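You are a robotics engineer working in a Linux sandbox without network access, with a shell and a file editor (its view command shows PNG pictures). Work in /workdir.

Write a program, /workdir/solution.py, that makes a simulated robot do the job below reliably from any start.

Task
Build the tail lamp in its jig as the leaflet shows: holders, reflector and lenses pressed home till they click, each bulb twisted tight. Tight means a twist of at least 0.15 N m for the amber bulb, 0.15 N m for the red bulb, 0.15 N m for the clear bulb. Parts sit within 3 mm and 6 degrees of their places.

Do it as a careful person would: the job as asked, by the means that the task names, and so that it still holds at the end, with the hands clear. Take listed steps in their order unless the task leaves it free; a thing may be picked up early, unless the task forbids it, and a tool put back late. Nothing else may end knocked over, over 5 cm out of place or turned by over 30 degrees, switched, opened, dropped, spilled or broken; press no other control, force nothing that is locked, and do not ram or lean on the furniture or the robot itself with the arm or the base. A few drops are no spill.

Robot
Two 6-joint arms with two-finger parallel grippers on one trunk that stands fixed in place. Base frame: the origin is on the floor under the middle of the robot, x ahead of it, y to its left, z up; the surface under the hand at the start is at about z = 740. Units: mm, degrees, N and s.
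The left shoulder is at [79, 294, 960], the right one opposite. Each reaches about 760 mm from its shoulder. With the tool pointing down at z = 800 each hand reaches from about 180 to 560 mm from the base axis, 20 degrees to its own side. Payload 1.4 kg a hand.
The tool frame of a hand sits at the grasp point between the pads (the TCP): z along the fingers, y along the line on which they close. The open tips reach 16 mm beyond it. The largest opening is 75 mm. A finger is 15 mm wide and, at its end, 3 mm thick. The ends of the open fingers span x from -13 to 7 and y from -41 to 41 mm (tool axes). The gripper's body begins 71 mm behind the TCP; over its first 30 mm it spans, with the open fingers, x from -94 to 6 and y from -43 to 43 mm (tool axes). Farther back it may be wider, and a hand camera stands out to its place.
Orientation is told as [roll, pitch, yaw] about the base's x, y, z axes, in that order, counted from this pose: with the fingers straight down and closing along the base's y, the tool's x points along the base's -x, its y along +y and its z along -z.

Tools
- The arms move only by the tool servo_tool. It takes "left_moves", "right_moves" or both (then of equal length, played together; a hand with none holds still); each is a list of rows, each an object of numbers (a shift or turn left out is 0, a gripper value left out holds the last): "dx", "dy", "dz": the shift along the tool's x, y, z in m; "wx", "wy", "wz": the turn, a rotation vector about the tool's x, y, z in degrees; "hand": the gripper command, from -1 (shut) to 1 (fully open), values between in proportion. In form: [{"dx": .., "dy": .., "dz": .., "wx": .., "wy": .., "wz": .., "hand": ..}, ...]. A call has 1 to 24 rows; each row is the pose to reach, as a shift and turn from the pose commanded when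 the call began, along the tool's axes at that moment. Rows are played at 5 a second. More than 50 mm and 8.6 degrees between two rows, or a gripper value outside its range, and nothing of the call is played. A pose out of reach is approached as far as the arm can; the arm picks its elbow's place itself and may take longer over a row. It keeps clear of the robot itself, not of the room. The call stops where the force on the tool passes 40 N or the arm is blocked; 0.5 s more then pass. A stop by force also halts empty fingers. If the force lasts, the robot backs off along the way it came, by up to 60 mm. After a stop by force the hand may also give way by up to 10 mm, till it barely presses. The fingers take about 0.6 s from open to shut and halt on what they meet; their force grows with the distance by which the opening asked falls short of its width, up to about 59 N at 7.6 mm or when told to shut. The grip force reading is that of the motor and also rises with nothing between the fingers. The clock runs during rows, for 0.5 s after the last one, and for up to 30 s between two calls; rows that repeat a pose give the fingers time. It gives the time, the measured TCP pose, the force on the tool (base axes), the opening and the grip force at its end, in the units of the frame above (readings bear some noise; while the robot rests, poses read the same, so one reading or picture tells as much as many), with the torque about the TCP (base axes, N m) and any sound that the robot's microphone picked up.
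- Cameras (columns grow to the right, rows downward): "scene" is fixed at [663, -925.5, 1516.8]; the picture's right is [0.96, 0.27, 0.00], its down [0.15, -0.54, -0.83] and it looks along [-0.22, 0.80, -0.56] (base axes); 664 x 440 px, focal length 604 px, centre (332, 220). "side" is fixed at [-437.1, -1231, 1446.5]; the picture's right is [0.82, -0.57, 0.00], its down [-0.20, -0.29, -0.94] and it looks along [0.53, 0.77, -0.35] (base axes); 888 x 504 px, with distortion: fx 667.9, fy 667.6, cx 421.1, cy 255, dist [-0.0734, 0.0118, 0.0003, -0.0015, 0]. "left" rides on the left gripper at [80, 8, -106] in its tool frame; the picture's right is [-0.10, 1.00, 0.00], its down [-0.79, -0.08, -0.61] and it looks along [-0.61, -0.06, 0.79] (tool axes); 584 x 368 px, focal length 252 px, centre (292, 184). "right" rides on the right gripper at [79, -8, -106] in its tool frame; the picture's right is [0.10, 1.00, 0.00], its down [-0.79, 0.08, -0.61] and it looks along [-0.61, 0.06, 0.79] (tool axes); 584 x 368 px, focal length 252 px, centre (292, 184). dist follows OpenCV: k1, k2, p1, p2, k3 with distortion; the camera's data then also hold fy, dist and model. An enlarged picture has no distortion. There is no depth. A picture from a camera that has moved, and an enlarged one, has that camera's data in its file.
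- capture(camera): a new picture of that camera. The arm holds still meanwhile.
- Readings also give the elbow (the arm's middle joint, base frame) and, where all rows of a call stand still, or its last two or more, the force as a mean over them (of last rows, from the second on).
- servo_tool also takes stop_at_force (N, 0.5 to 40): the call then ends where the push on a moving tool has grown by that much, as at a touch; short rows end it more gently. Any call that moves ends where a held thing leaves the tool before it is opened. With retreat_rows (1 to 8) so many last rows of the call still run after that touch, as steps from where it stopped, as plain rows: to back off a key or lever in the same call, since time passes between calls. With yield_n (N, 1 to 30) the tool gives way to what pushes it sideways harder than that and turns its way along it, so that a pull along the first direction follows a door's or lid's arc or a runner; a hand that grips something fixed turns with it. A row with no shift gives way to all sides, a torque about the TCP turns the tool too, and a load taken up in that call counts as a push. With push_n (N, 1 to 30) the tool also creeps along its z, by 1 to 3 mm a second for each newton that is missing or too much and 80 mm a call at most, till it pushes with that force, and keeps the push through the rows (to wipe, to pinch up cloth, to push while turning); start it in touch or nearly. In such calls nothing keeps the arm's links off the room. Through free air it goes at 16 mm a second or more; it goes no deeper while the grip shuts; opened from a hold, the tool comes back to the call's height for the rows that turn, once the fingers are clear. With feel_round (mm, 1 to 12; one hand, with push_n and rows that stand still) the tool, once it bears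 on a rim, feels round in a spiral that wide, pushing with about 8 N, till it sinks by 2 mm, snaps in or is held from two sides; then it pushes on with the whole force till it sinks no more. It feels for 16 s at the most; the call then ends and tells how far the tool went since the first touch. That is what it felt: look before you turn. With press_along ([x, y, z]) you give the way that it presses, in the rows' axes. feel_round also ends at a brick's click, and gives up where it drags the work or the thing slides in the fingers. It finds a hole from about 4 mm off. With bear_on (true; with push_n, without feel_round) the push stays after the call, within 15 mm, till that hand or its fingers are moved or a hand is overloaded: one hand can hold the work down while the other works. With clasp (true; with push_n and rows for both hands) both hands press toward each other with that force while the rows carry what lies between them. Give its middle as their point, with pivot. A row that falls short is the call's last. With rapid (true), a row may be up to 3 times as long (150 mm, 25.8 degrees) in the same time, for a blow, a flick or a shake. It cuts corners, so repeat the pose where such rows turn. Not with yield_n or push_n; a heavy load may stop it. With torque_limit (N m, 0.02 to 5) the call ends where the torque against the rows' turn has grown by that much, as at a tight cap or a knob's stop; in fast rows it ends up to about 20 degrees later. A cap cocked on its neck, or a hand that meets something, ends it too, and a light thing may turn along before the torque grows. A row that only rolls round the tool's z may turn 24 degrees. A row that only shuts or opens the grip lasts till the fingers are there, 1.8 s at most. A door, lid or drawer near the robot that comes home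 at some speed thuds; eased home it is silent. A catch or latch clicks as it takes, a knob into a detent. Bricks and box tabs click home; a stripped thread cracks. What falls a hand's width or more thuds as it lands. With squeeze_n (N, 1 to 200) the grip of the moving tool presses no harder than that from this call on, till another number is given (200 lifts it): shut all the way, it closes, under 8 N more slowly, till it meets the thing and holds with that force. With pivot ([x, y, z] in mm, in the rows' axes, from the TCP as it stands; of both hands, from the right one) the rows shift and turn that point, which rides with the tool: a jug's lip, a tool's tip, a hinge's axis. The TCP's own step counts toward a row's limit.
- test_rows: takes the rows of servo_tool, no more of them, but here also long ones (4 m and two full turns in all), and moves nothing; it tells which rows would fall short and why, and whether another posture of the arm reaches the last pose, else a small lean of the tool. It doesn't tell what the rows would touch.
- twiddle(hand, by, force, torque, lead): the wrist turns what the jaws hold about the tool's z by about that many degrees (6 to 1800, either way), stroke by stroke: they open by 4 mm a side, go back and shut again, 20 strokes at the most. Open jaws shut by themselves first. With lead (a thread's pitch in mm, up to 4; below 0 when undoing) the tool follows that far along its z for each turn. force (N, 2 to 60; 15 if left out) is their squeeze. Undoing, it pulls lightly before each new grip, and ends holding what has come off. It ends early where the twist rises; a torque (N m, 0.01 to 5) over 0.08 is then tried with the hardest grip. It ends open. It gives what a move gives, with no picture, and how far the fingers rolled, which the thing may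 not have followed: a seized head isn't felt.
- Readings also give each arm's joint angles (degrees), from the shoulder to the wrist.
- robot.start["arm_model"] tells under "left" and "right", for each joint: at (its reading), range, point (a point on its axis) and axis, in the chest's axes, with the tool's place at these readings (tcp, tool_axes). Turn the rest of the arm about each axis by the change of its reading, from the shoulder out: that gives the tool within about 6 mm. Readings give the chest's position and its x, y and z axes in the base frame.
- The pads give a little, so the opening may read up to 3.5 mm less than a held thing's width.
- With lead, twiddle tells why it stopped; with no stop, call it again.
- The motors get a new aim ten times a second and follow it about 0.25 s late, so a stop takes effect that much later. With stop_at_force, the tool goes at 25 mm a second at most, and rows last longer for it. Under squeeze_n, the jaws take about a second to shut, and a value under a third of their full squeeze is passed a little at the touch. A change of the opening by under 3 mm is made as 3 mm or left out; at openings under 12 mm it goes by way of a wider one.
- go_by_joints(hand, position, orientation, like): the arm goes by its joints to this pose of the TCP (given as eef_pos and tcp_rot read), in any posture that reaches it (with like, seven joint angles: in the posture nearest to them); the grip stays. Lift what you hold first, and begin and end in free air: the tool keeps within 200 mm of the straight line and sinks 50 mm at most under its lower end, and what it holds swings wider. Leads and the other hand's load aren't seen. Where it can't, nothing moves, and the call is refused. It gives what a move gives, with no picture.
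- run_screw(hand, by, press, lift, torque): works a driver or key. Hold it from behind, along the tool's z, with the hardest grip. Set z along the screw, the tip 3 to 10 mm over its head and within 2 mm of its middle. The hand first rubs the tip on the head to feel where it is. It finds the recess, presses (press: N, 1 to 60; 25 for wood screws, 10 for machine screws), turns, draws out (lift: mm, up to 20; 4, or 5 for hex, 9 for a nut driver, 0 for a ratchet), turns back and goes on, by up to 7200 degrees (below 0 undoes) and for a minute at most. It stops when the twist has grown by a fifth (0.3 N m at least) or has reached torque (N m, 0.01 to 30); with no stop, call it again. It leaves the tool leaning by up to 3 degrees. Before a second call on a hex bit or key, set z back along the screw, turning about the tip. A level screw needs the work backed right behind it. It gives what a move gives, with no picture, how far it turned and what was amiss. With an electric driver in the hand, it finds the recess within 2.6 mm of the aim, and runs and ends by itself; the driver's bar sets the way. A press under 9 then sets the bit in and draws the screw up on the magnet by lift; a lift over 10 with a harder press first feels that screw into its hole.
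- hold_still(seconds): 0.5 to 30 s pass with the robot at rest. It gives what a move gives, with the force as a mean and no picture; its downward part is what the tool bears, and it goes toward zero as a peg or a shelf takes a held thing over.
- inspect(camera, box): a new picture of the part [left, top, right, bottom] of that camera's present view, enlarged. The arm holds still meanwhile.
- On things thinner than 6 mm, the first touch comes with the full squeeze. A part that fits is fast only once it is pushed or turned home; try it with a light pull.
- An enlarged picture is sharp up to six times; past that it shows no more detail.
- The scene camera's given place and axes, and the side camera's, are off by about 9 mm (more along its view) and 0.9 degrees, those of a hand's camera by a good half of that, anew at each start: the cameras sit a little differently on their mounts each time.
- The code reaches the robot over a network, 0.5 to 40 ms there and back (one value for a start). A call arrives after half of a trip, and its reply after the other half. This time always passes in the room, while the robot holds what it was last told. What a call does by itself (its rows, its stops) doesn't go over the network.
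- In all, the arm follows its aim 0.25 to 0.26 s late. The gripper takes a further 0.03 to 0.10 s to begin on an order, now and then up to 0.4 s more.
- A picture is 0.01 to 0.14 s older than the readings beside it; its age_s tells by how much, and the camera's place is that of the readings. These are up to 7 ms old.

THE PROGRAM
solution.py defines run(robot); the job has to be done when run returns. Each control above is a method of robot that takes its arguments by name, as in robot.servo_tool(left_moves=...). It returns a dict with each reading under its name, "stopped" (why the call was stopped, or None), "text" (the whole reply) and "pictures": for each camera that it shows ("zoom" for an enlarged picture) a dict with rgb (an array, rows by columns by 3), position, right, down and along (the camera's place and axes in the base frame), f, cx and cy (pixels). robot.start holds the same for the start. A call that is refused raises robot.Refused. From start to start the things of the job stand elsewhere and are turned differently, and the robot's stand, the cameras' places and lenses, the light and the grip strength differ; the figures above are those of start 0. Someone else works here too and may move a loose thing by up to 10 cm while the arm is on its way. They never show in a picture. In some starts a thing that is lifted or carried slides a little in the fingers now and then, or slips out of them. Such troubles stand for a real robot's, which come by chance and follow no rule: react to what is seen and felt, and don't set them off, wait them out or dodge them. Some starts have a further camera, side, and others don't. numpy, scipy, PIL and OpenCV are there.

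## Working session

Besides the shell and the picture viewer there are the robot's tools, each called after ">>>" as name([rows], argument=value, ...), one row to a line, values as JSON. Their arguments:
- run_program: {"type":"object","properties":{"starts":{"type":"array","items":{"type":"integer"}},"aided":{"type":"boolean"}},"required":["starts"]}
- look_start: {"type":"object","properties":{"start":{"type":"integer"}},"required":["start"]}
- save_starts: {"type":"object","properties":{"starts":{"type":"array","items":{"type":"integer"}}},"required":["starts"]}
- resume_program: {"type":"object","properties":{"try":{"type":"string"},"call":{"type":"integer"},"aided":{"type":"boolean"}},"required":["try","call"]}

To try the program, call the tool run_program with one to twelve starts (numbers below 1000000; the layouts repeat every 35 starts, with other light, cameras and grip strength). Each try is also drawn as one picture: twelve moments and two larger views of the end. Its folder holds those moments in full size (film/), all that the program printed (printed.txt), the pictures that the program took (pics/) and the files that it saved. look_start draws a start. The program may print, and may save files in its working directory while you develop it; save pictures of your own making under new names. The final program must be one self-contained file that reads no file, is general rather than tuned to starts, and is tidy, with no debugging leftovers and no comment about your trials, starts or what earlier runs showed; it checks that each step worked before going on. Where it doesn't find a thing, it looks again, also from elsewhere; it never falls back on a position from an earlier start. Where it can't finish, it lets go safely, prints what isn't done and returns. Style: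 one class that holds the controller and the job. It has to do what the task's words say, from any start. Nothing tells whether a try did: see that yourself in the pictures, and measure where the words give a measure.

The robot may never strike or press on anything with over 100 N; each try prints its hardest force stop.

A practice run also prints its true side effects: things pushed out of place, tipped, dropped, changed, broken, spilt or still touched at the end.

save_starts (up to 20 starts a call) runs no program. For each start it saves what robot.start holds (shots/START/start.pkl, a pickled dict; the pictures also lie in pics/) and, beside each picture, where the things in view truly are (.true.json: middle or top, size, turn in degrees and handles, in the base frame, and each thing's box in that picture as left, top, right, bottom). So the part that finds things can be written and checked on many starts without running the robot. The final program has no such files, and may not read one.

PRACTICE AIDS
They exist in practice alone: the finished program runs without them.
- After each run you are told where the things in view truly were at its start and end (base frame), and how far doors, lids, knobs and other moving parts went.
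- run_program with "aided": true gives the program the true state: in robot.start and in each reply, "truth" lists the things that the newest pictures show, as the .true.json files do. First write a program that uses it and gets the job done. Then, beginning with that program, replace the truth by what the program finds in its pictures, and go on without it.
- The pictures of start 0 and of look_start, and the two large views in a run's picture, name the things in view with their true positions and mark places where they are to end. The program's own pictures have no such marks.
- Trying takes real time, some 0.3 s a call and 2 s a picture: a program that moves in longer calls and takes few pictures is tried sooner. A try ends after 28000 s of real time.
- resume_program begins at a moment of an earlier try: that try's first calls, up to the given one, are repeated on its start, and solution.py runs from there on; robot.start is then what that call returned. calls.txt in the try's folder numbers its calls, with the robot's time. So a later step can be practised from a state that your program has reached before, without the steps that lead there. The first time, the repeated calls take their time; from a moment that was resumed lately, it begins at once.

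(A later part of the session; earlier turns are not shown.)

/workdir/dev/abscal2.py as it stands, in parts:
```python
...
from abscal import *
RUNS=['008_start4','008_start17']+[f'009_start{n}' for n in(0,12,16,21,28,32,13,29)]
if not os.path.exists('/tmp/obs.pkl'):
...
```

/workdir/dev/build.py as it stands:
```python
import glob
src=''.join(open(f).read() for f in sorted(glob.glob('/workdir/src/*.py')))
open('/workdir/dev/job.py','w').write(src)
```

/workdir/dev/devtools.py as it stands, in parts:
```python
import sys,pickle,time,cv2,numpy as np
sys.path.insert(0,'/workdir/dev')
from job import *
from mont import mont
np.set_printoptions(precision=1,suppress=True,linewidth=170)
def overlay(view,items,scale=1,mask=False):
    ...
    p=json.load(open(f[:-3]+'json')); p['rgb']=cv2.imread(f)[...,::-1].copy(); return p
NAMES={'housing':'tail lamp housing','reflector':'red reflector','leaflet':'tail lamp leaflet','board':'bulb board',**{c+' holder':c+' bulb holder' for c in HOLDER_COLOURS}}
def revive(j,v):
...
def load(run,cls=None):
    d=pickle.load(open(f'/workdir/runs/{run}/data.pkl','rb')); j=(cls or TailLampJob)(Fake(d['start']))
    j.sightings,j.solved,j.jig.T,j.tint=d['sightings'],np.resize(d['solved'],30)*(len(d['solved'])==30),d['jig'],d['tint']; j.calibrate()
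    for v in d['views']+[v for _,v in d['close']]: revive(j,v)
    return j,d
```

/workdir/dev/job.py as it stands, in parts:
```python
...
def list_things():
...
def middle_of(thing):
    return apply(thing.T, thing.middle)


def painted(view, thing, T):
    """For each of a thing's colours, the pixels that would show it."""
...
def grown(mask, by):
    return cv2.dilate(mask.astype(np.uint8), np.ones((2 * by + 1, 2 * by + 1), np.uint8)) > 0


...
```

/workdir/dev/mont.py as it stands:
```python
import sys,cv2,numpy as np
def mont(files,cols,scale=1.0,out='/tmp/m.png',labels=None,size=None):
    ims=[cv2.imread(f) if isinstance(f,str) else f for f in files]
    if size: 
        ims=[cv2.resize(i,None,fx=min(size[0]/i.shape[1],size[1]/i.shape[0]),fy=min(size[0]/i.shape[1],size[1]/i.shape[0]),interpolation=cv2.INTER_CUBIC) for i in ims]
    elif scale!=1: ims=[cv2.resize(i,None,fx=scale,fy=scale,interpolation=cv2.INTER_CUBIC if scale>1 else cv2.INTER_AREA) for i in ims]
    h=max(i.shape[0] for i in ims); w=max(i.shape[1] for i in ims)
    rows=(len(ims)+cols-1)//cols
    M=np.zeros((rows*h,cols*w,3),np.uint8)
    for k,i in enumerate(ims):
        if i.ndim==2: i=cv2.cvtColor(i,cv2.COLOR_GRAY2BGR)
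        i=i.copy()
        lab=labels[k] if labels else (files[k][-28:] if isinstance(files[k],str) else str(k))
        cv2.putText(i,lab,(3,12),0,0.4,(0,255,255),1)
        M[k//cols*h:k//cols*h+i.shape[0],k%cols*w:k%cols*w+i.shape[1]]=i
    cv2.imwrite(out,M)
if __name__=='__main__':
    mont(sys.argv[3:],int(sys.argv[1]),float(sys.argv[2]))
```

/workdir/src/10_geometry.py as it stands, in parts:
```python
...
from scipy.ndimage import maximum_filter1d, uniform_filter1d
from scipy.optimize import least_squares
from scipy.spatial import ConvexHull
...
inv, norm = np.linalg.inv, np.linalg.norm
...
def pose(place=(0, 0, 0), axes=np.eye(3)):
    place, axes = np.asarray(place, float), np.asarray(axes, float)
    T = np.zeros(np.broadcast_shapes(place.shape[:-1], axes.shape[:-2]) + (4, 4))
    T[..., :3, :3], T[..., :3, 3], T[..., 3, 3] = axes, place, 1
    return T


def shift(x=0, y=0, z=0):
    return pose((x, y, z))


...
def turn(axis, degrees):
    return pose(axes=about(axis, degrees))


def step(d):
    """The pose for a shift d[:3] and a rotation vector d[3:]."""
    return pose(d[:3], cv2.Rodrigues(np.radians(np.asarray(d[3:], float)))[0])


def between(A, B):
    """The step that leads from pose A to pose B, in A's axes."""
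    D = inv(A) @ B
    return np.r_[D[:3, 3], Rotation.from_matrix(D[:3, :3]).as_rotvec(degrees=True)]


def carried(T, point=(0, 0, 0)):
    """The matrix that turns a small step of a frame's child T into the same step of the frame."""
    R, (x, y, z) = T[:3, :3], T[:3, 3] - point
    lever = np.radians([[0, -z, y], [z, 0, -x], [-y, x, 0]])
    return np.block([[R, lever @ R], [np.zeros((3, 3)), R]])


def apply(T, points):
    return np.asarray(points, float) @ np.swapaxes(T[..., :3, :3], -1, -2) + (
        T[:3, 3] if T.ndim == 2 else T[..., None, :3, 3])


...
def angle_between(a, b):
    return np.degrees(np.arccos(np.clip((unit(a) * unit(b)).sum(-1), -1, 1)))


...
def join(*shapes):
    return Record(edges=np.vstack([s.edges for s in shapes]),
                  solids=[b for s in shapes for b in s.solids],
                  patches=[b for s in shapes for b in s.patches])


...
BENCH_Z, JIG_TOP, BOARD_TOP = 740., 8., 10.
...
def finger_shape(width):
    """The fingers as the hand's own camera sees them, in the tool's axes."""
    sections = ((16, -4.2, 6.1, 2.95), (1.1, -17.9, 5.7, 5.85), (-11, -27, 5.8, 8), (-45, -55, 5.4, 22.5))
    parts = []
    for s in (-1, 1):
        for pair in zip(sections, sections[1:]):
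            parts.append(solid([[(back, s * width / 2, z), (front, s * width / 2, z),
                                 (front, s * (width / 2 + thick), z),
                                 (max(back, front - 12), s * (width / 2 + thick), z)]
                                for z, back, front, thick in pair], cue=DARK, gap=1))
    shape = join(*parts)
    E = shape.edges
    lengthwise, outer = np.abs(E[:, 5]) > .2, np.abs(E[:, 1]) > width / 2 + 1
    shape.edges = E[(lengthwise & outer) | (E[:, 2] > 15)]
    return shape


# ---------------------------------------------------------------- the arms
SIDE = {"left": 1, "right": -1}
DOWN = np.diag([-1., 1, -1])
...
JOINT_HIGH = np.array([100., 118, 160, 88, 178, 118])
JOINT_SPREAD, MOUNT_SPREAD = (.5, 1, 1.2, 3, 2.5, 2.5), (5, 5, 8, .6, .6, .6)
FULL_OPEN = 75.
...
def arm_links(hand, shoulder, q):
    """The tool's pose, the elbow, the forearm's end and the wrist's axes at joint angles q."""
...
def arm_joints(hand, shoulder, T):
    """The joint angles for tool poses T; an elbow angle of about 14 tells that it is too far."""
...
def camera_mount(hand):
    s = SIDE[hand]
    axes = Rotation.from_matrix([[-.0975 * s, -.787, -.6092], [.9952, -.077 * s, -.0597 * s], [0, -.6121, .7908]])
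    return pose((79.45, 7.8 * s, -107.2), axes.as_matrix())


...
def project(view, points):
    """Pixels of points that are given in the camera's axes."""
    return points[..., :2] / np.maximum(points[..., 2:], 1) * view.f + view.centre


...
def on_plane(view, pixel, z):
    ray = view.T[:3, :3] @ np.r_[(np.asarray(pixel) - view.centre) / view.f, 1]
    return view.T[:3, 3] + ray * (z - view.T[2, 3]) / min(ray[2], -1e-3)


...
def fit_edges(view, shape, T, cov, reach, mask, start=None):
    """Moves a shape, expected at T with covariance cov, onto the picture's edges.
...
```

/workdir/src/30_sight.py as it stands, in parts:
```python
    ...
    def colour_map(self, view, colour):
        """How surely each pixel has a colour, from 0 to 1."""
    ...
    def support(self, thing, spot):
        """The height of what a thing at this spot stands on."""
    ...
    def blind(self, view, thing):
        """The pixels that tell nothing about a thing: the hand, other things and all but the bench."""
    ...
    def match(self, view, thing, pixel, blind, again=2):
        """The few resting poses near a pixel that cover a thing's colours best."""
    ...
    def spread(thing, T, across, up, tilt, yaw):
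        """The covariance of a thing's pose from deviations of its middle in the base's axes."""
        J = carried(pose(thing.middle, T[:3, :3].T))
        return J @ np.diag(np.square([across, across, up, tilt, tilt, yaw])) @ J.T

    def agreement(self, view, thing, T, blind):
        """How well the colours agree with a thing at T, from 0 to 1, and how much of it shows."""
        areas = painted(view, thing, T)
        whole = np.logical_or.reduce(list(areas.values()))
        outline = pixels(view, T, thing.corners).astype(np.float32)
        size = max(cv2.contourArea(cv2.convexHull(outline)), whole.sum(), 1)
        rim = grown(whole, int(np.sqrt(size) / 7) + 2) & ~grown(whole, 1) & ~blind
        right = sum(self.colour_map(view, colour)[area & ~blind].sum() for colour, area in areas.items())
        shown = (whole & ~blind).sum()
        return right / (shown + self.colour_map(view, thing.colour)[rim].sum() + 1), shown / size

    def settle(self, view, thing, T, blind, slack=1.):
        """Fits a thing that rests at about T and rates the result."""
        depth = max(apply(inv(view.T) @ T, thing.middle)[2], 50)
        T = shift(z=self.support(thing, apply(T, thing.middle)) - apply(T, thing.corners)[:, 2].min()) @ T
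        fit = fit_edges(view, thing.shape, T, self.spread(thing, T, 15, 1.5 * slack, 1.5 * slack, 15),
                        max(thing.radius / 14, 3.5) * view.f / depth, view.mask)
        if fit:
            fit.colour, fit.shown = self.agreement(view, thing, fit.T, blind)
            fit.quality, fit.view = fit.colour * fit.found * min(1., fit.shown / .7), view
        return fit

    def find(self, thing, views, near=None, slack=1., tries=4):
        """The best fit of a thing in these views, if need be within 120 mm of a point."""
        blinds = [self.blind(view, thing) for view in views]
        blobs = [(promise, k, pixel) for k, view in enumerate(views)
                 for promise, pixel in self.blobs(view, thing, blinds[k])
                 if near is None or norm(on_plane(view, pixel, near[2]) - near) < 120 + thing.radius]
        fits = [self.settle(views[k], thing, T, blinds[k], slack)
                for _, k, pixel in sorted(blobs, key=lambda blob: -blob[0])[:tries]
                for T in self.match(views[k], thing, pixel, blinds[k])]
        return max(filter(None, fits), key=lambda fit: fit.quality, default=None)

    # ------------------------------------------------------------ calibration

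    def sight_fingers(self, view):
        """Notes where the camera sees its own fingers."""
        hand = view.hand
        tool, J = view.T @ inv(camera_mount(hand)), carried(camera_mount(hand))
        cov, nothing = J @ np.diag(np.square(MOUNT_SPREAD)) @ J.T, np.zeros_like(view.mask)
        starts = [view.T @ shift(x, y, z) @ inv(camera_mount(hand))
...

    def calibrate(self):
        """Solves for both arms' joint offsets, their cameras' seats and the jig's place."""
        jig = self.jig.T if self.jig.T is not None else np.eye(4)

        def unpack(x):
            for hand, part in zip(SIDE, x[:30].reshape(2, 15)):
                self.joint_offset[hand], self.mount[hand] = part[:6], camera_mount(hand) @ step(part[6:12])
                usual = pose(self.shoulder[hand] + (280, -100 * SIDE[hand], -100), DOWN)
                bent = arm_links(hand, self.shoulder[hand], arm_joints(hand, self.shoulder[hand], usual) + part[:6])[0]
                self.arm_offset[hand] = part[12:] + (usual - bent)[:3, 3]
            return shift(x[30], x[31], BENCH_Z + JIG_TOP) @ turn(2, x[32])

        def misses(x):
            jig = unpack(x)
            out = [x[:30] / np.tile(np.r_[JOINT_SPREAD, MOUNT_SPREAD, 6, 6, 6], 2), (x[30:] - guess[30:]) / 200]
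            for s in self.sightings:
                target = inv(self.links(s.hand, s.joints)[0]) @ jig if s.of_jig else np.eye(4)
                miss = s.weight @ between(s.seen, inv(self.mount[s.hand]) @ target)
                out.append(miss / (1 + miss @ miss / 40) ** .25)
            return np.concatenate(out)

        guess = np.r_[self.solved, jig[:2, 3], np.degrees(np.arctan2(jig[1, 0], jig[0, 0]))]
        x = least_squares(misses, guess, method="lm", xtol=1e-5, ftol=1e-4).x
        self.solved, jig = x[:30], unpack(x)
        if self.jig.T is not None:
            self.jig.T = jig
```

```bash
cd /workdir; python3 - <<'E'
p='/workdir/src/10_geometry.py'; s=open(p).read()
a=s.index('def step(d):'); b=s.index('def carried(')
s=s[:a]+'''def step(d):
    """The pose for a shift d[:3] and a rotation vector d[3:]."""
    d = np.asarray(d, float)
    axes = Rotation.from_rotvec(d[..., 3:].reshape(-1, 3), degrees=True).as_matrix()
    return pose(d[..., :3], axes.reshape(d.shape[:-1] + (3, 3)))


def between(A, B):
    """The step that leads from pose A to pose B, in A's axes."""
    D = inv(A) @ B
    spin = Rotation.from_matrix(D[..., :3, :3].reshape(-1, 3, 3)).as_rotvec(degrees=True)
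    return np.concatenate([D[..., :3, 3], spin.reshape(D.shape[:-2] + (3,))], -1)


'''+s[b:]
s=s.replace("(.5, 1, 1.2, 3, 2.5, 2.5), (5, 5, 8, .6, .6, .6)","(.6, .6, 1.2, 3, 2.5, 3), (3.5, 3.5, 7, .5, .5, .5)")
s=s.replace('''    shape.edges = E[(lengthwise & outer) | (E[:, 2] > 15)]
''','''    shape.edges = E[(lengthwise & outer) | (E[:, 2] > 15)]
    shape.edges[:, :3] = apply(inv(step((-.3, 0, 1.4, 0, .7, 0))), shape.edges[:, :3])
    shape.solids = []
''')
open(p,'w').write(s)
p='/workdir/src/30_sight.py'; s=open(p).read()
a=s.index('    def calibrate(self):')
s=s[:a]+'''    def calibrate(self):
        """Solves for both arms' joint offsets and shifts, their cameras' seats and the jig's place."""
        def arm(hand, x):
            """Fifteen unknowns make an arm; it is nearly true at a usual pose before its shoulder."""
            shoulder = self.shoulder[hand]
            usual = pose(shoulder + (280, 0, -100), DOWN)
            bent = arm_links(hand, shoulder, arm_joints(hand, shoulder, usual) + x[..., :6])[0]
            return x[..., :6], x[..., 12:] + (usual - bent)[..., :3, 3], camera_mount(hand) @ step(x[..., 6:12])

        def jig_at(x):
            return shift(z=BENCH_Z + JIG_TOP) @ step(x[..., [0, 1, 0, 0, 0, 2]] * (1, 1, 0, 0, 0, 1))

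        def misses(X):
            out = [X[:, :30] / np.tile(np.r_[JOINT_SPREAD, MOUNT_SPREAD, 3, 3, 3], 2), (X[:, 30:] - x[30:]) / 200]
            for k, hand in enumerate(SIDE):
                joints, offset, mount = arm(hand, X[:, 15 * k:15 * k + 15])
                for s in (s for s in self.sightings if s.hand == hand):
                    tool = arm_links(hand, self.shoulder[hand] + offset, s.joints + joints)[0]
                    miss = between(mount @ s.seen, inv(tool) @ jig_at(X[:, 30:]) if s.of_jig else np.eye(4)) @ s.weight.T
                    out.append(miss / (1 + miss[0] @ miss[0] / 40) ** .5)
            return np.hstack(out)

        jig = np.eye(4) if self.jig.T is None else self.jig.T
        x = np.r_[self.solved, jig[:2, 3], np.degrees(np.arctan2(jig[1, 0], jig[0, 0]))]
        for _ in range(20):
            m = misses(x + np.vstack([np.zeros(33), 1e-4 * np.eye(33)]))
            change = np.linalg.lstsq((m[1:] - m[0]).T / 1e-4, -m[0], rcond=None)[0]
            x = x + change
            if np.abs(change).max() < .02:
                break
        self.solved = x[:30]
        for k, hand in enumerate(SIDE):
            self.joint_offset[hand], self.arm_offset[hand], self.mount[hand] = arm(hand, x[15 * k:15 * k + 15])
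        if self.jig.T is not None:
            self.jig.T = jig_at(x[30:])
'''
s=s.replace('''    # ------------------------------------------------------------ calibration
''','''    def find_leaflet(self, views):
        """Finds the leaflet's lower edge, beyond the jig, in a plan of the bench made from the views."""
        leaflet, best = self.things["leaflet"], (0, None)
        x, y = np.meshgrid(np.arange(-480, 481, 4.), np.arange(20, 441, 4.))
        strip = np.full((19, 121), -1, np.float32)
        strip[9:, 8:-8] = 1
        for yaw in range(-24, 25, 2):
            frame = self.jig.T @ shift(z=-JIG_TOP) @ turn(2, yaw)
            votes = np.zeros(x.shape, np.float32)
            for view in views:
                X = apply(inv(view.T) @ frame, np.stack([x, y, 0 * x], -1))
                vote = ((2 * self.colour_map(view, "white") - 1) * ~view.mask).astype(np.float32)
                votes += cv2.remap(vote, project(view, X).astype(np.float32), None, cv2.INTER_LINEAR) * (X[..., 2] > 50)
            _, score, _, (i, j) = cv2.minMaxLoc(cv2.matchTemplate(np.clip(votes, -1, 1), strip, cv2.TM_CCORR))
            if score > best[0]:
                best = score, frame @ shift(x[0, i + 60], y[j + 9, 0] - 2)
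        if best[0] > .35 * strip.size:
            leaflet.T = best[1]

    # ------------------------------------------------------------ calibration
''')
open(p,'w').write(s)
E
sed -i 's/^from scipy.optimize import least_squares$//' src/10_geometry.py; sed -i 's/^from mont import mont/from mont import mont\nfrom scipy.optimize import least_squares/' dev/devtools.py
sed -i "s/j.tint=d\['sightings'\]/j.tint=[s for s in d['sightings'] if s.of_jig]/; s/d\['tint'\]; j.calibrate()/d['tint']; j.solved=np.zeros(30); j.calibrate(); [j.sight_fingers(j.make_view(h,d['start']['pictures'][h],75.)) for h in SIDE]/" dev/devtools.py
python3 dev/build.py; cat > dev/evalfind.py <<'E'
import sys; sys.path.insert(0,'/workdir/dev')
from devtools import *
RUNS=['008_start4','008_start17']+[f'009_start{n}' for n in(0,12,16,21,28,32,13,29)]
ims=[]
for run in RUNS:
    t0=time.time(); j,d=load(run); t1=time.time(); out=[]
    j.find_leaflet(d['views'][:4]); L=j.things['leaflet']; tr=d['truth']['tail lamp leaflet']
    print(run,'leaflet',L.T is not None and between(shift(*tr['centre'][:2],740)@turn(2,tr['yaw']),L.T)[[0,1,5]],round(t1-t0,1),round(time.time()-t1,1))
    ims.append(overlay(d['views'][1],[(L.shape,L.T)] if L.T is not None else []))
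    for name,t in j.things.items():
        if name in('jig','leaflet'): continue
        f=j.find(t,d['views']); tr=d['truth'].get(NAMES.get(name,name))
        if not f: out.append(name+' NONE'); continue
        t.T=f.T; e=middle_of(t)-tr['centre']; tilt=angle_between(t.T[:3,2],(0,0,1))
        if norm(e)>7 or abs(tilt-tr['tilt'])>12 or f.quality<.5: out.append(f"{name} q{f.quality:.2f} c{f.colour:.2f} e{e} t{tilt:.0f}/{tr['tilt']}")
    print('    ','; '.join(out),round(time.time()-t1))
mont(ims,4,.75)
E
python3 dev/evalfind.py
```

```text
008_start4 leaflet [  6.3 -98.6   0.7] 0.9 0.1
     clear lens q0.16 c0.48 e[9.6 1.8 1.5] t0/0; blue holder q0.39 c0.66 e[-4.5 -1.6  8.1] t179/0; yellow holder q0.69 c0.89 e[ 5.4 -8.8 -1. ] t101/102; amber bulb q0.84 c0.95 e[ 2.8 -4.1 -6.1] t83/81; red bulb q0.78 c0.88 e[ 1.3 -6.7 -8.4] t82/81 7
008_start17 leaflet [ 47.6 -87.9  -0.2] 0.8 0.1
     blue holder q0.51 c0.72 e[-2.3 -5.2 -2.3] t102/0; yellow holder q0.67 c0.91 e[ 22.9 -74.    2.8] t179/0; amber bulb q0.61 c0.84 e[  9.  -15.7  -3.1] t81/99; clear bulb q0.61 c0.69 e[-1.7  1.6 -3.2] t85/104 6
009_start0 leaflet [ 33.5 -89.5   1.3] 0.7 0.1
     clear lens q0.40 c0.49 e[-4.6 -0.2  0.9] t5/0; green holder q0.33 c0.80 e[-4.3  0.8  0. ] t2/0; yellow holder q0.75 c0.89 e[-3.6  0.   4.1] t180/0 7
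009_start12 leaflet [ 43.4 -93.9   0.7] 0.7 0.1
     blue holder q0.49 c0.64 e[ 3.1 -4.4 -0.5] t1/0; amber bulb q0.80 c0.85 e[ 7.3 -4.5 -5. ] t80/81; red bulb q0.75 c0.81 e[ 5.2 -6.7 -2.7] t81/81 6
009_start16 leaflet [ 47.8 -87.3   0.7] 0.7 0.1
     amber lens q0.17 c0.55 e[44.7 20.3 -0.4] t2/0; red lens q0.82 c0.85 e[ 5.2  2.1 -9.1] t4/0; clear lens q0.32 c0.65 e[-6.2 11.2  0.8] t3/0; green holder q0.45 c0.70 e[-3.6 -6.2  2. ] t101/0; yellow holder q0.62 c0.81 e[3.4 0.7 0.8] t180/0; amber bulb q0.57 c0.87 e[ -3.5 -20.7   5.9] t81/81; red bulb q0.47 c0.66 e[-1.   1.5  0.7] t82/81 7
009_start21 leaflet [ 37.2 -87.1  -0.3] 0.7 0.1
     blue holder q0.42 c0.53 e[-3.  -0.5  1.5] t1/0; red bulb q0.71 c0.73 e[14.7  0.2 -8.9] t82/81; clear bulb q0.73 c0.86 e[-1.6 -1.2 -3.9] t84/102 6
009_start28 leaflet [  51.2 -100.4    0.5] 0.7 0.1
     red lens q0.76 c0.76 e[7.3 2.5 0.1] t1/0; green holder q0.50 c0.59 e[-1.4 -1.2  0.5] t179/0; yellow holder q0.51 c0.67 e[1.8 1.5 0.5] t178/0; amber bulb q0.80 c0.81 e[-0.7 -5.8 -8. ] t78/81; red bulb q0.53 c0.82 e[501.1 294.1   1.4] t80/81 7
009_start32 leaflet [ 49.5 -99.4  -1.5] 0.7 0.1
     green holder q0.56 c0.72 e[ 0.5 -1.2  0.4] t177/0; yellow holder q0.58 c0.74 e[-5.8 -5.6  0.5] t101/0; amber bulb q0.76 c0.82 e[-6.4 -4.7 -4.1] t85/81 6
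009_start13 leaflet [ 39.7 -91.5  -1.2] 0.7 0.1
     amber lens q0.57 c0.57 e[7.3 6.3 0.9] t2/0; clear lens q0.25 c0.78 e[ 384.2 -247.8    2.5] t2/0; yellow holder q0.47 c0.83 e[5.8 0.8 1.7] t84/0; red bulb q0.52 c0.90 e[352.7 446.2  -9.1] t80/81; clear bulb q0.77 c0.83 e[ 8.4 -3.  -1.5] t83/81 7
009_start29 leaflet [ 88.6 -88.1  -0.8] 0.7 0.1
     amber lens q0.53 c0.53 e[ 5.8  2.  -4. ] t2/0; red lens q0.74 c0.74 e[ 6.2  5.  -1.6] t1/0; blue holder q0.43 c0.56 e[ 3.8  1.4 -0.3] t2/0; yellow holder q0.53 c0.70 e[5.  2.  0.6] t179/0; amber bulb q0.83 c0.84 e[16.   4.  -8.1] t82/81; red bulb q0.46 c0.80 e[305.7 258.2 -10.9] t82/81; clear bulb q0.61 c0.81 e[ 5.7 -6.3 -3.9] t82/102 7
```

View /tmp/m.png

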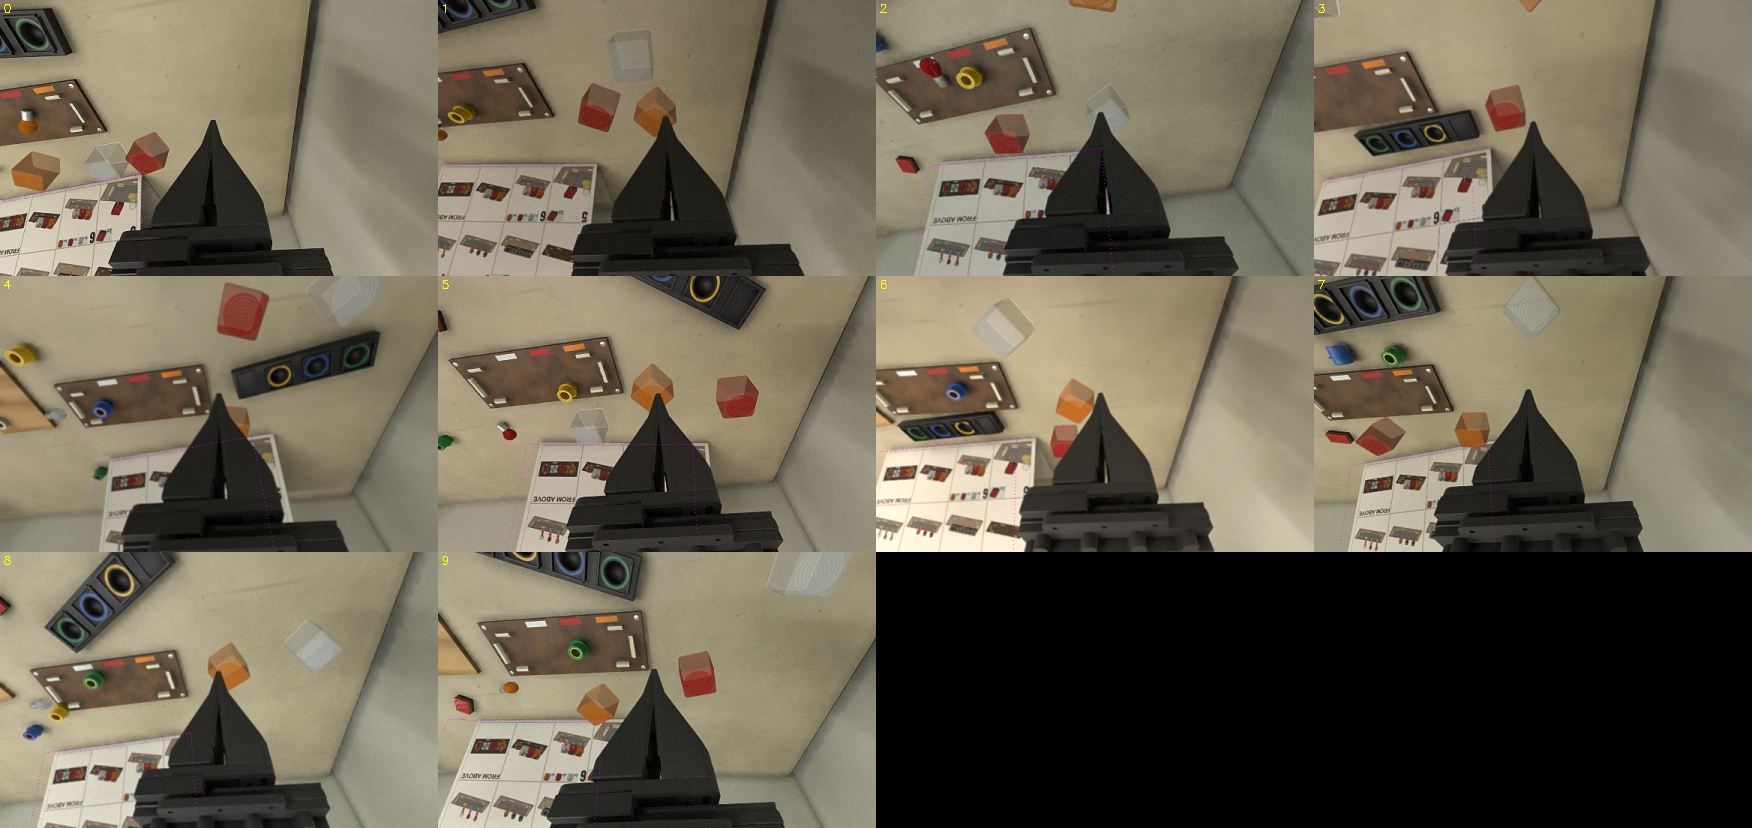

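```bash
cd /workdir; python3 - <<'E'
p='/workdir/src/30_sight.py'; s=open(p).read()
a=s.index('    def find_leaflet'); b=s.index('    # ------------------------------------------------------------ calibration')
s=s[:a]+'''    def find_leaflet(self, views):
        """Finds the leaflet's lower edge, beyond the jig, in a plan of the bench made from the views."""
        leaflet, edge = self.things["leaflet"], np.inf
        slope = leaflet.corners[:, 2].max() / leaflet.corners[:, 1].max()
        x, y = np.meshgrid(np.arange(-480, 481, 4.), np.arange(20, 441, 4.))
        strip = np.full((17, 121), -1, np.float32)
        strip[9:, 8:-8] = 1
        frames = [self.jig.T @ shift(z=-JIG_TOP) @ turn(2, yaw) for yaw in range(-24, 25, 2)]
        for _ in range(2):
            tried = []
            for frame in frames:
                votes = np.zeros(x.shape, np.float32)
                for view in views:
                    X = apply(inv(view.T) @ frame, np.stack([x, y, slope * np.clip(y - edge, 0, 40)], -1))
                    vote = ((2 * self.colour_map(view, "white") - 1) * ~view.mask).astype(np.float32)
                    votes += cv2.remap(vote, project(view, X).astype(np.float32), None, cv2.INTER_LINEAR) * (X[..., 2] > 50)
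                _, score, _, (i, j) = cv2.minMaxLoc(cv2.matchTemplate(np.clip(votes, -1, 1), strip, cv2.TM_CCORR))
                tried.append((score, x[0, i + 60], y[j + 9, 0] - 2, frame))
            score, middle, edge, frame = max(tried, key=lambda entry: entry[0])
            frames = [frame]
        if score > .35 * strip.size:
            leaflet.T = frame @ shift(middle, edge)

'''+s[b:]
a=s.index('    def agreement'); b=s.index('    def find_leaflet')
s=s[:a]+'''    def agreement(self, view, thing, T, blind):
        """How well the colours agree with a thing at T, from 0 to 1, and how much of it shows."""
        X = apply(inv(view.T) @ T, thing.corners)
        outline = project(view, X).astype(np.float32)
        size = max(cv2.contourArea(cv2.convexHull(outline)), 1)
        rim = int(np.sqrt(size) / 7) + 2
        low, high = np.clip([outline.min(0) - rim, outline.max(0) + rim + 1], 0, view.size).astype(int)
        if X[:, 2].min() < 20 or (high - low).min() < 4:
            return 0., 0.
        window = np.s_[low[1]:high[1], low[0]:high[0]]
        areas = painted(Record(T=view.T, f=view.f, centre=view.centre - low, size=high - low), thing, T)
        whole, open_ = np.logical_or.reduce(list(areas.values())), ~blind[window]
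        right = sum(self.colour_map(view, colour)[window][area & open_].sum() for colour, area in areas.items())
        spilt = self.colour_map(view, thing.colour)[window][grown(whole, rim) & ~grown(whole, 1) & open_].sum()
        shown = (whole & open_).sum()
        return right / (shown + spilt + 1), min(shown / size, 1.)

    def settle(self, view, thing, T, slack=1.):
        """Fits a thing that rests at about T."""
        depth = max(apply(inv(view.T) @ T, thing.middle)[2], 50)
        T = shift(z=self.support(thing, apply(T, thing.middle)) - apply(T, thing.corners)[:, 2].min()) @ T
        return fit_edges(view, thing.shape, T, self.spread(thing, T, 15, slack, slack, 15),
                         max(thing.radius / 14, 3.5) * view.f / depth, view.mask)

    def find(self, thing, views, near=None, slack=1., tries=5):
        """The fit of a thing that agrees best with these views, if need be within 120 mm of a point."""
        blinds, fits = [self.blind(view, thing) for view in views], []
        blobs = [(promise, k, pixel) for k, view in enumerate(views)
                 for promise, pixel in self.blobs(view, thing, blinds[k])
                 if near is None or norm(on_plane(view, pixel, near[2]) - near) < 120 + thing.radius]
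        for _, k, pixel in sorted(blobs, key=lambda blob: -blob[0])[:tries]:
            for T in self.match(views[k], thing, pixel, blinds[k]):
                fit = self.settle(views[k], thing, T, slack)
                if fit:
                    colour, shown = np.array([self.agreement(v, thing, fit.T, b) for v, b in zip(views, blinds)]).T
                    fit.colour, fit.view = colour @ shown / max(shown.sum(), .7), views[k]
                    fit.quality = fit.colour * fit.found
                    fits.append(fit)
        return max(fits, key=lambda fit: fit.quality, default=None)

'''+s[b:]
open(p,'w').write(s)
E
python3 dev/build.py; cat > dev/evalclose.py <<'E'
import sys; sys.path.insert(0,'/workdir/dev')
from devtools import *
RUNS=['008_start4','008_start17']+[f'009_start{n}' for n in(0,12,16,21,28,32,13,29)]
INV={NAMES.get(n,n):n for n in list_things()}
S={}; ims={}; saved=[]
for run in RUNS:
    j,d=load(run); j.find_leaflet(d['views'][:4]); L=j.things['leaflet']; tr=d['truth']['tail lamp leaflet']; out=[]
    for name,t in j.things.items():
        if name in('jig','leaflet'): continue
        f=j.find(t,d['views']); tr2=d['truth'].get(NAMES.get(name,name))
        if not f: out.append(name+' NONE'); continue
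        t.T=f.T; e=middle_of(t)-tr2['centre']; tilt=angle_between(t.T[:3,2],(0,0,1))
        if norm(e)>10 or f.quality<.35: out.append(f"{name} q{f.quality:.2f} c{f.colour:.2f} e{e} t{tilt:.0f}/{tr2['tilt']}")
    print(run,between(shift(*tr['centre'][:2],740)@turn(2,tr['yaw']),L.T)[[0,1,5]],'; '.join(out)); out=[]
    for n,v in d['close']:
        if INV[n]=='board': continue
        t=j.things[INV[n]]; tr=d['truth'][n]; f=j.find(t,[v],np.array(tr['centre']))
        if not f: out.append(t.name+' NONE'); continue
        e=apply(f.T,t.middle)-tr['centre']; tilt=angle_between(f.T[:3,2],(0,0,1)); bad=norm(e)>7 or abs(tilt-tr['tilt'])>12
        if bad or f.quality<.35: out.append(f"{t.name} q{f.quality:.2f} c{f.colour:.2f} e{e} t{tilt:.0f}/{tr['tilt']}")
        ims.setdefault(t.kind,[]).append(overlay(v,[(t.shape,f.T)])[34:334,122:462])
        saved.append((run,t.name,f.T,bad))
        if not bad:
            A=painted(v,t,f.T); F=np.stack(v.colours[None],-1); free=~v.mask
            for c,a in A.items(): S.setdefault(c+' '+t.kind,[]).append(F[~grown(~a,3)&free][::20])
            w=np.logical_or.reduce(list(A.values()))
            if j.support(t,tr['centre'])==740: S.setdefault('bench',[]).append(F[grown(w,14)&~grown(w,4)&~j.blind(v,t)][::20])
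    print('   close:','; '.join(out))
if len(sys.argv)>1:
  for k in sorted(S): print(k.ljust(16),*[np.percentile(np.vstack(S[k])[:,i],[2,10,50,90,98]).round(2).tolist() for i in range(3)])
for k in ims: mont(ims[k],6,.85,f'/tmp/{k}.png')
pickle.dump(saved,open('/tmp/closefits.pkl','wb'))
E
python3 dev/evalclose.py 1
```

```text
008_start4 [   6.3 -102.6    0.7] amber lens q0.26 c0.27 e[ 2.5 -4.1 -2.4] t1/0; clear lens q0.14 c0.38 e[54.   4.9  0.6] t0/0; blue holder q0.39 c0.41 e[-6.6 13.8  7.5] t89/0
   close: green holder q0.41 c0.74 e[ 0.5 -2.8  4.1] t175/0; amber lens q0.13 c0.38 e[52.4 33.9 -2.1] t4/0; clear lens q0.04 c0.17 e[ 67.3 -21.5  -0.2] t0/0
008_start17 [ 47.6 -87.9  -0.2] yellow holder q0.60 c0.83 e[ 23.4 -74.7   0.2] t180/0; amber bulb q0.29 c0.39 e[  1.  -12.8  -3. ] t81/99
   close: reflector q0.93 c0.95 e[ 1.9 -3.  -6.4] t8/0; blue holder q0.42 c0.71 e[-3.9 -1.2 -0. ] t179/0; clear bulb q0.49 c0.76 e[-0.8 -2.1 -6.6] t81/104; amber bulb q0.48 c0.72 e[ 5.3 -2.1 -8.7] t83/99; green holder q0.37 c0.72 e[-3.5 -1.4  0.9] t178/0; housing q0.35 c0.73 e[  1.2 -12.1  -3. ] t1/0; red lens q0.22 c0.58 e[ 41.2 -16.9   0.2] t7/0; clear lens q0.52 c0.74 e[23.   0.9 -0.4] t1/0; amber lens q0.20 c0.54 e[41.7 -9.1  0.8] t3/0
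009_start0 [ -2.3 -98.3   1.3] 
   close: yellow holder q0.35 c0.85 e[-2.9 -0.4  1.5] t180/0; green holder q0.18 c0.41 e[-3.3 -1.4  1.4] t180/0; red lens q0.32 c0.72 e[36.3 -9.8  2.6] t3/0; clear lens q0.12 c0.52 e[ 7.5 -0.5 -0.4] t1/0
009_start12 [  3.4 -94.3   0.7] 
   close: yellow holder q0.23 c0.35 e[-0.4 -2.5  0.2] t101/102
009_start16 [ 53.2 -91.3  -1.3] amber lens q0.16 c0.47 e[40.9 17.4  1.8] t2/0; clear lens q0.25 c0.43 e[-6.4 11.7  0.7] t2/0; green holder q0.24 c0.32 e[-2.6 -5.4  1.3] t101/0; red bulb q0.42 c0.77 e[323.1 406.2   0.7] t81/81
   close: green holder NONE; yellow holder q0.34 c0.85 e[ 3.9 -0.3  2. ] t179/0; amber lens q0.21 c0.50 e[50.1 -0.4  0.5] t0/0
009_start21 [  5.2 -94.9  -0.3] amber bulb q0.67 c0.81 e[-15.6  -2.6   2. ] t81/81
   close: clear bulb q0.60 c0.89 e[-2.8  1.3 -2.9] t82/102; yellow holder q0.50 c0.82 e[-0.9  2.4  3.5] t175/0; clear lens q0.03 c0.17 e[ 65.9 -19.1   1.5] t1/0
009_start28 [   7.2 -100.8    0.5] red bulb q0.51 c0.80 e[509.  278.5   0.7] t80/81
   close: green holder q0.35 c0.78 e[-4.2 -1.6  1.3] t179/0; yellow holder q0.35 c0.84 e[-1.8 -0.9  2.9] t179/0
009_start32 [  1.5 -98.2  -1.5] amber lens q0.23 c0.54 e[46.1 10.7  0.6] t1/0
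   close: yellow holder q0.45 c0.84 e[-6.8 -2.6  2.8] t175/0; red lens q0.16 c0.58 e[50.  18.7  1.1] t2/0; green holder q0.37 c0.76 e[-2.   3.5  2.9] t179/0; amber lens q0.07 c0.28 e[ 57.2 -12.7  -1. ] t1/0
009_start13 [  3.6 -94.7  -1.2] red bulb q0.61 c0.89 e[470.7 453.9  -9.4] t81/81
   close: clear bulb q0.78 c0.90 e[ 7.4 -1.5 -2.9] t82/81; yellow holder q0.40 c0.81 e[ 4.7 -0.5  1.2] t179/0; red lens q0.64 c0.64 e[ 6.6  3.7 -0.3] t1/0
009_start29 [ 48.6 -87.5  -0.8] amber bulb q0.59 c0.62 e[10.  -1.4 -4.8] t82/81; red bulb q0.48 c0.69 e[451.  337.8  -9.5] t81/81
   close: blue holder q0.37 c0.73 e[-2.1  0.4  2. ] t178/0; clear bulb q0.58 c0.86 e[-0.5  0.4 -3.8] t82/102; yellow holder q0.35 c0.86 e[2.3 1.3 1.7] t179/0; green holder q0.33 c0.77 e[2.8 0.  1.9] t179/0; amber lens q0.13 c0.50 e[ 40.8 -16.9   0.6] t1/0
amber bulb       [0.39, 0.49, 0.52, 0.54, 0.55] [-3.0, -2.42, -1.95, -1.03, -0.4] [-1.38, -1.3, -1.12, -0.78, -0.44]
amber lens       [0.15, 0.19, 0.4, 0.48, 0.49] [-1.09, -0.97, -0.52, -0.15, -0.11] [-0.81, -0.72, -0.5, -0.27, -0.18]
bench            [-0.02, -0.01, 0.0, 0.02, 0.05] [-0.07, -0.05, -0.02, 0.0, 0.02] [-1.03, -0.67, -0.28, -0.03, 0.07]
black holder     [-0.86, -0.62, -0.33, -0.04, 0.34] [-2.54, -1.44, 0.0, 0.64, 0.71] [-1.9, -1.66, -1.39, -0.98, -0.87]
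black housing    [-0.11, -0.08, -0.05, -0.03, 0.01] [0.02, 0.09, 0.16, 0.19, 0.21] [-2.72, -2.05, -1.41, -0.93, -0.71]
black reflector  [-0.04, -0.03, -0.01, 0.02, 0.21] [-0.03, -0.02, 0.02, 0.06, 0.09] [-1.71, -1.66, -1.48, -1.15, -0.64]
blue holder      [-0.78, -0.67, -0.51, -0.3, 0.08] [-0.43, 0.56, 0.69, 0.76, 0.8] [-1.32, -1.12, -0.84, -0.52, -0.3]Traceback (most recent call last):
  File "/workdir/dev/evalclose.py", line 30, in <module>
    for k in sorted(S): print(k.ljust(16),*[np.percentile(np.vstack(S[k])[:,i],[2,10,50,90,98]).round(2).tolist() for i in range(3)])
                                            ~~~~~~~~~~~~~^^^^^^^^^^^^^^^^^^^^^^^^^^^^^^^^^^^^^^
    return _quantile_unchecked(
        a, q, axis, out, overwrite_input, method, keepdims, weights)
    return _ureduce(a,
                    func=_quantile_ureduce_func,
    ...<5 lines>...
                    overwrite_input=overwrite_input,
                    method=method)
    r = func(a, **kwargs)
    result = _quantile(arr,
                       quantiles=q,
    ...<2 lines>...
                       out=out,
                       weights=wgt)
    slices_having_nans = np.isnan(arr[-1, ...])
                                  ~~~^^^^^^^^^
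IndexError: index -1 is out of bounds for axis 0 with size 0
```

View /tmp/bulb.png

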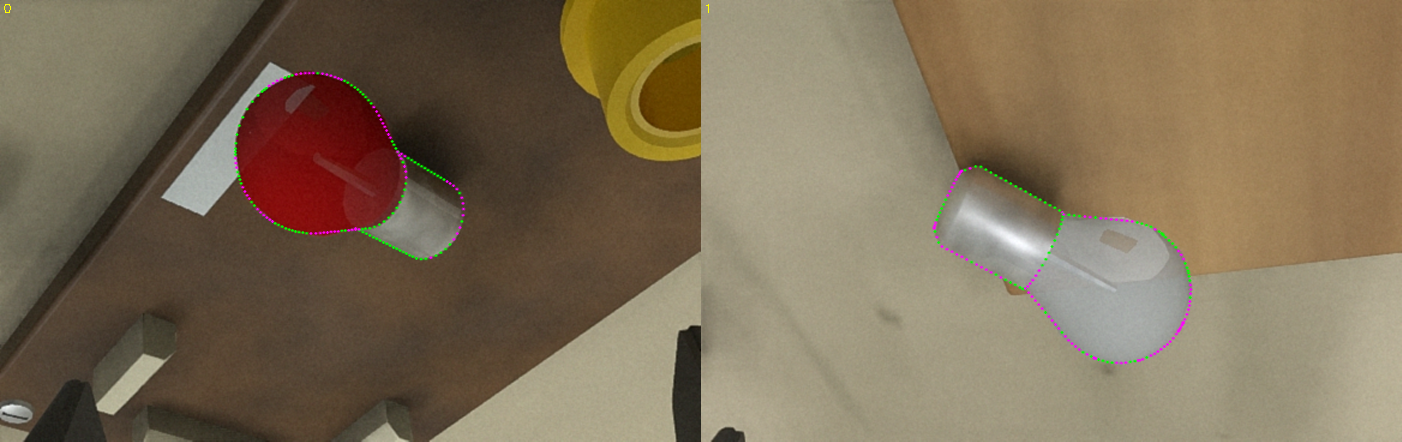

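```bash
cd /workdir; sed -i 's/  for k in sorted(S): print/  for k in [k for k in sorted(S) if len(np.vstack(S[k]))]: print/' dev/evalclose.py; python3 dev/evalclose.py 1 | tail -22
```

```text
009_start32 [  1.5 -98.2  -1.5] amber lens q0.23 c0.54 e[46.1 10.7  0.6] t1/0
   close: yellow holder q0.45 c0.84 e[-6.8 -2.6  2.8] t175/0; red lens q0.16 c0.58 e[50.  18.7  1.1] t2/0; green holder q0.37 c0.76 e[-2.   3.5  2.9] t179/0; amber lens q0.07 c0.28 e[ 57.2 -12.7  -1. ] t1/0
009_start13 [  3.6 -94.7  -1.2] red bulb q0.61 c0.89 e[470.7 453.9  -9.4] t81/81
   close: clear bulb q0.78 c0.90 e[ 7.4 -1.5 -2.9] t82/81; yellow holder q0.40 c0.81 e[ 4.7 -0.5  1.2] t179/0; red lens q0.64 c0.64 e[ 6.6  3.7 -0.3] t1/0
009_start29 [ 48.6 -87.5  -0.8] amber bulb q0.59 c0.62 e[10.  -1.4 -4.8] t82/81; red bulb q0.48 c0.69 e[451.  337.8  -9.5] t81/81
   close: blue holder q0.37 c0.73 e[-2.1  0.4  2. ] t178/0; clear bulb q0.58 c0.86 e[-0.5  0.4 -3.8] t82/102; yellow holder q0.35 c0.86 e[2.3 1.3 1.7] t179/0; green holder q0.33 c0.77 e[2.8 0.  1.9] t179/0; amber lens q0.13 c0.50 e[ 40.8 -16.9   0.6] t1/0
amber bulb       [0.39, 0.49, 0.52, 0.54, 0.55] [-3.0, -2.42, -1.95, -1.03, -0.4] [-1.38, -1.3, -1.12, -0.78, -0.44]
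amber lens       [0.15, 0.19, 0.4, 0.48, 0.49] [-1.09, -0.97, -0.52, -0.15, -0.11] [-0.81, -0.72, -0.5, -0.27, -0.18]
bench            [-0.02, -0.01, 0.0, 0.02, 0.05] [-0.07, -0.05, -0.02, 0.0, 0.02] [-1.03, -0.67, -0.28, -0.03, 0.07]
black holder     [-0.86, -0.62, -0.33, -0.04, 0.34] [-2.54, -1.44, 0.0, 0.64, 0.71] [-1.9, -1.66, -1.39, -0.98, -0.87]
black housing    [-0.11, -0.08, -0.05, -0.03, 0.01] [0.02, 0.09, 0.16, 0.19, 0.21] [-2.72, -2.05, -1.41, -0.93, -0.71]
black reflector  [-0.04, -0.03, -0.01, 0.02, 0.21] [-0.03, -0.02, 0.02, 0.06, 0.09] [-1.71, -1.66, -1.48, -1.15, -0.64]
blue holder      [-0.78, -0.67, -0.51, -0.3, 0.08] [-0.43, 0.56, 0.69, 0.76, 0.8] [-1.32, -1.12, -0.84, -0.52, -0.3]
clear bulb       [-0.07, -0.07, -0.06, -0.04, -0.02] [0.09, 0.11, 0.13, 0.14, 0.15] [-0.36, -0.25, -0.06, 0.07, 0.11]
clear lens       [-0.08, -0.07, -0.05, -0.03, -0.01] [0.01, 0.05, 0.12, 0.15, 0.17] [-0.27, -0.14, 0.01, 0.11, 0.14]
green holder     [-1.16, -1.02, -0.86, -0.64, -0.1] [-0.56, -0.52, -0.43, -0.35, -0.32] [-1.31, -1.22, -1.01, -0.7, -0.53]
green housing    [-0.55, -0.55, -0.55, -0.55, -0.55] [-0.18, -0.18, -0.18, -0.18, -0.18] [-0.84, -0.84, -0.84, -0.84, -0.84]
metal bulb       [-0.06, -0.05, -0.04, 0.0, 0.09] [-0.04, 0.01, 0.09, 0.15, 0.17] [-0.73, -0.52, -0.27, 0.14, 0.38]
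red bulb         [-0.03, 1.07, 1.67, 1.84, 2.03] [-0.11, -0.03, 0.04, 0.1, 0.15] [-1.98, -1.66, -1.35, -0.95, -0.27]
red lens         [0.19, 0.26, 0.59, 1.13, 1.23] [-0.05, -0.04, -0.02, 0.02, 0.03] [-1.14, -1.01, -0.63, -0.37, -0.22]
red reflector    [0.46, 0.7, 1.14, 1.77, 1.99] [-0.06, 0.04, 0.08, 0.14, 0.16] [-1.6, -1.45, -1.09, -0.76, -0.41]
yellow holder    [0.1, 0.13, 0.16, 0.19, 0.2] [-2.51, -2.26, -1.24, -0.82, -0.48] [-1.17, -0.96, -0.71, -0.41, -0.21]
```

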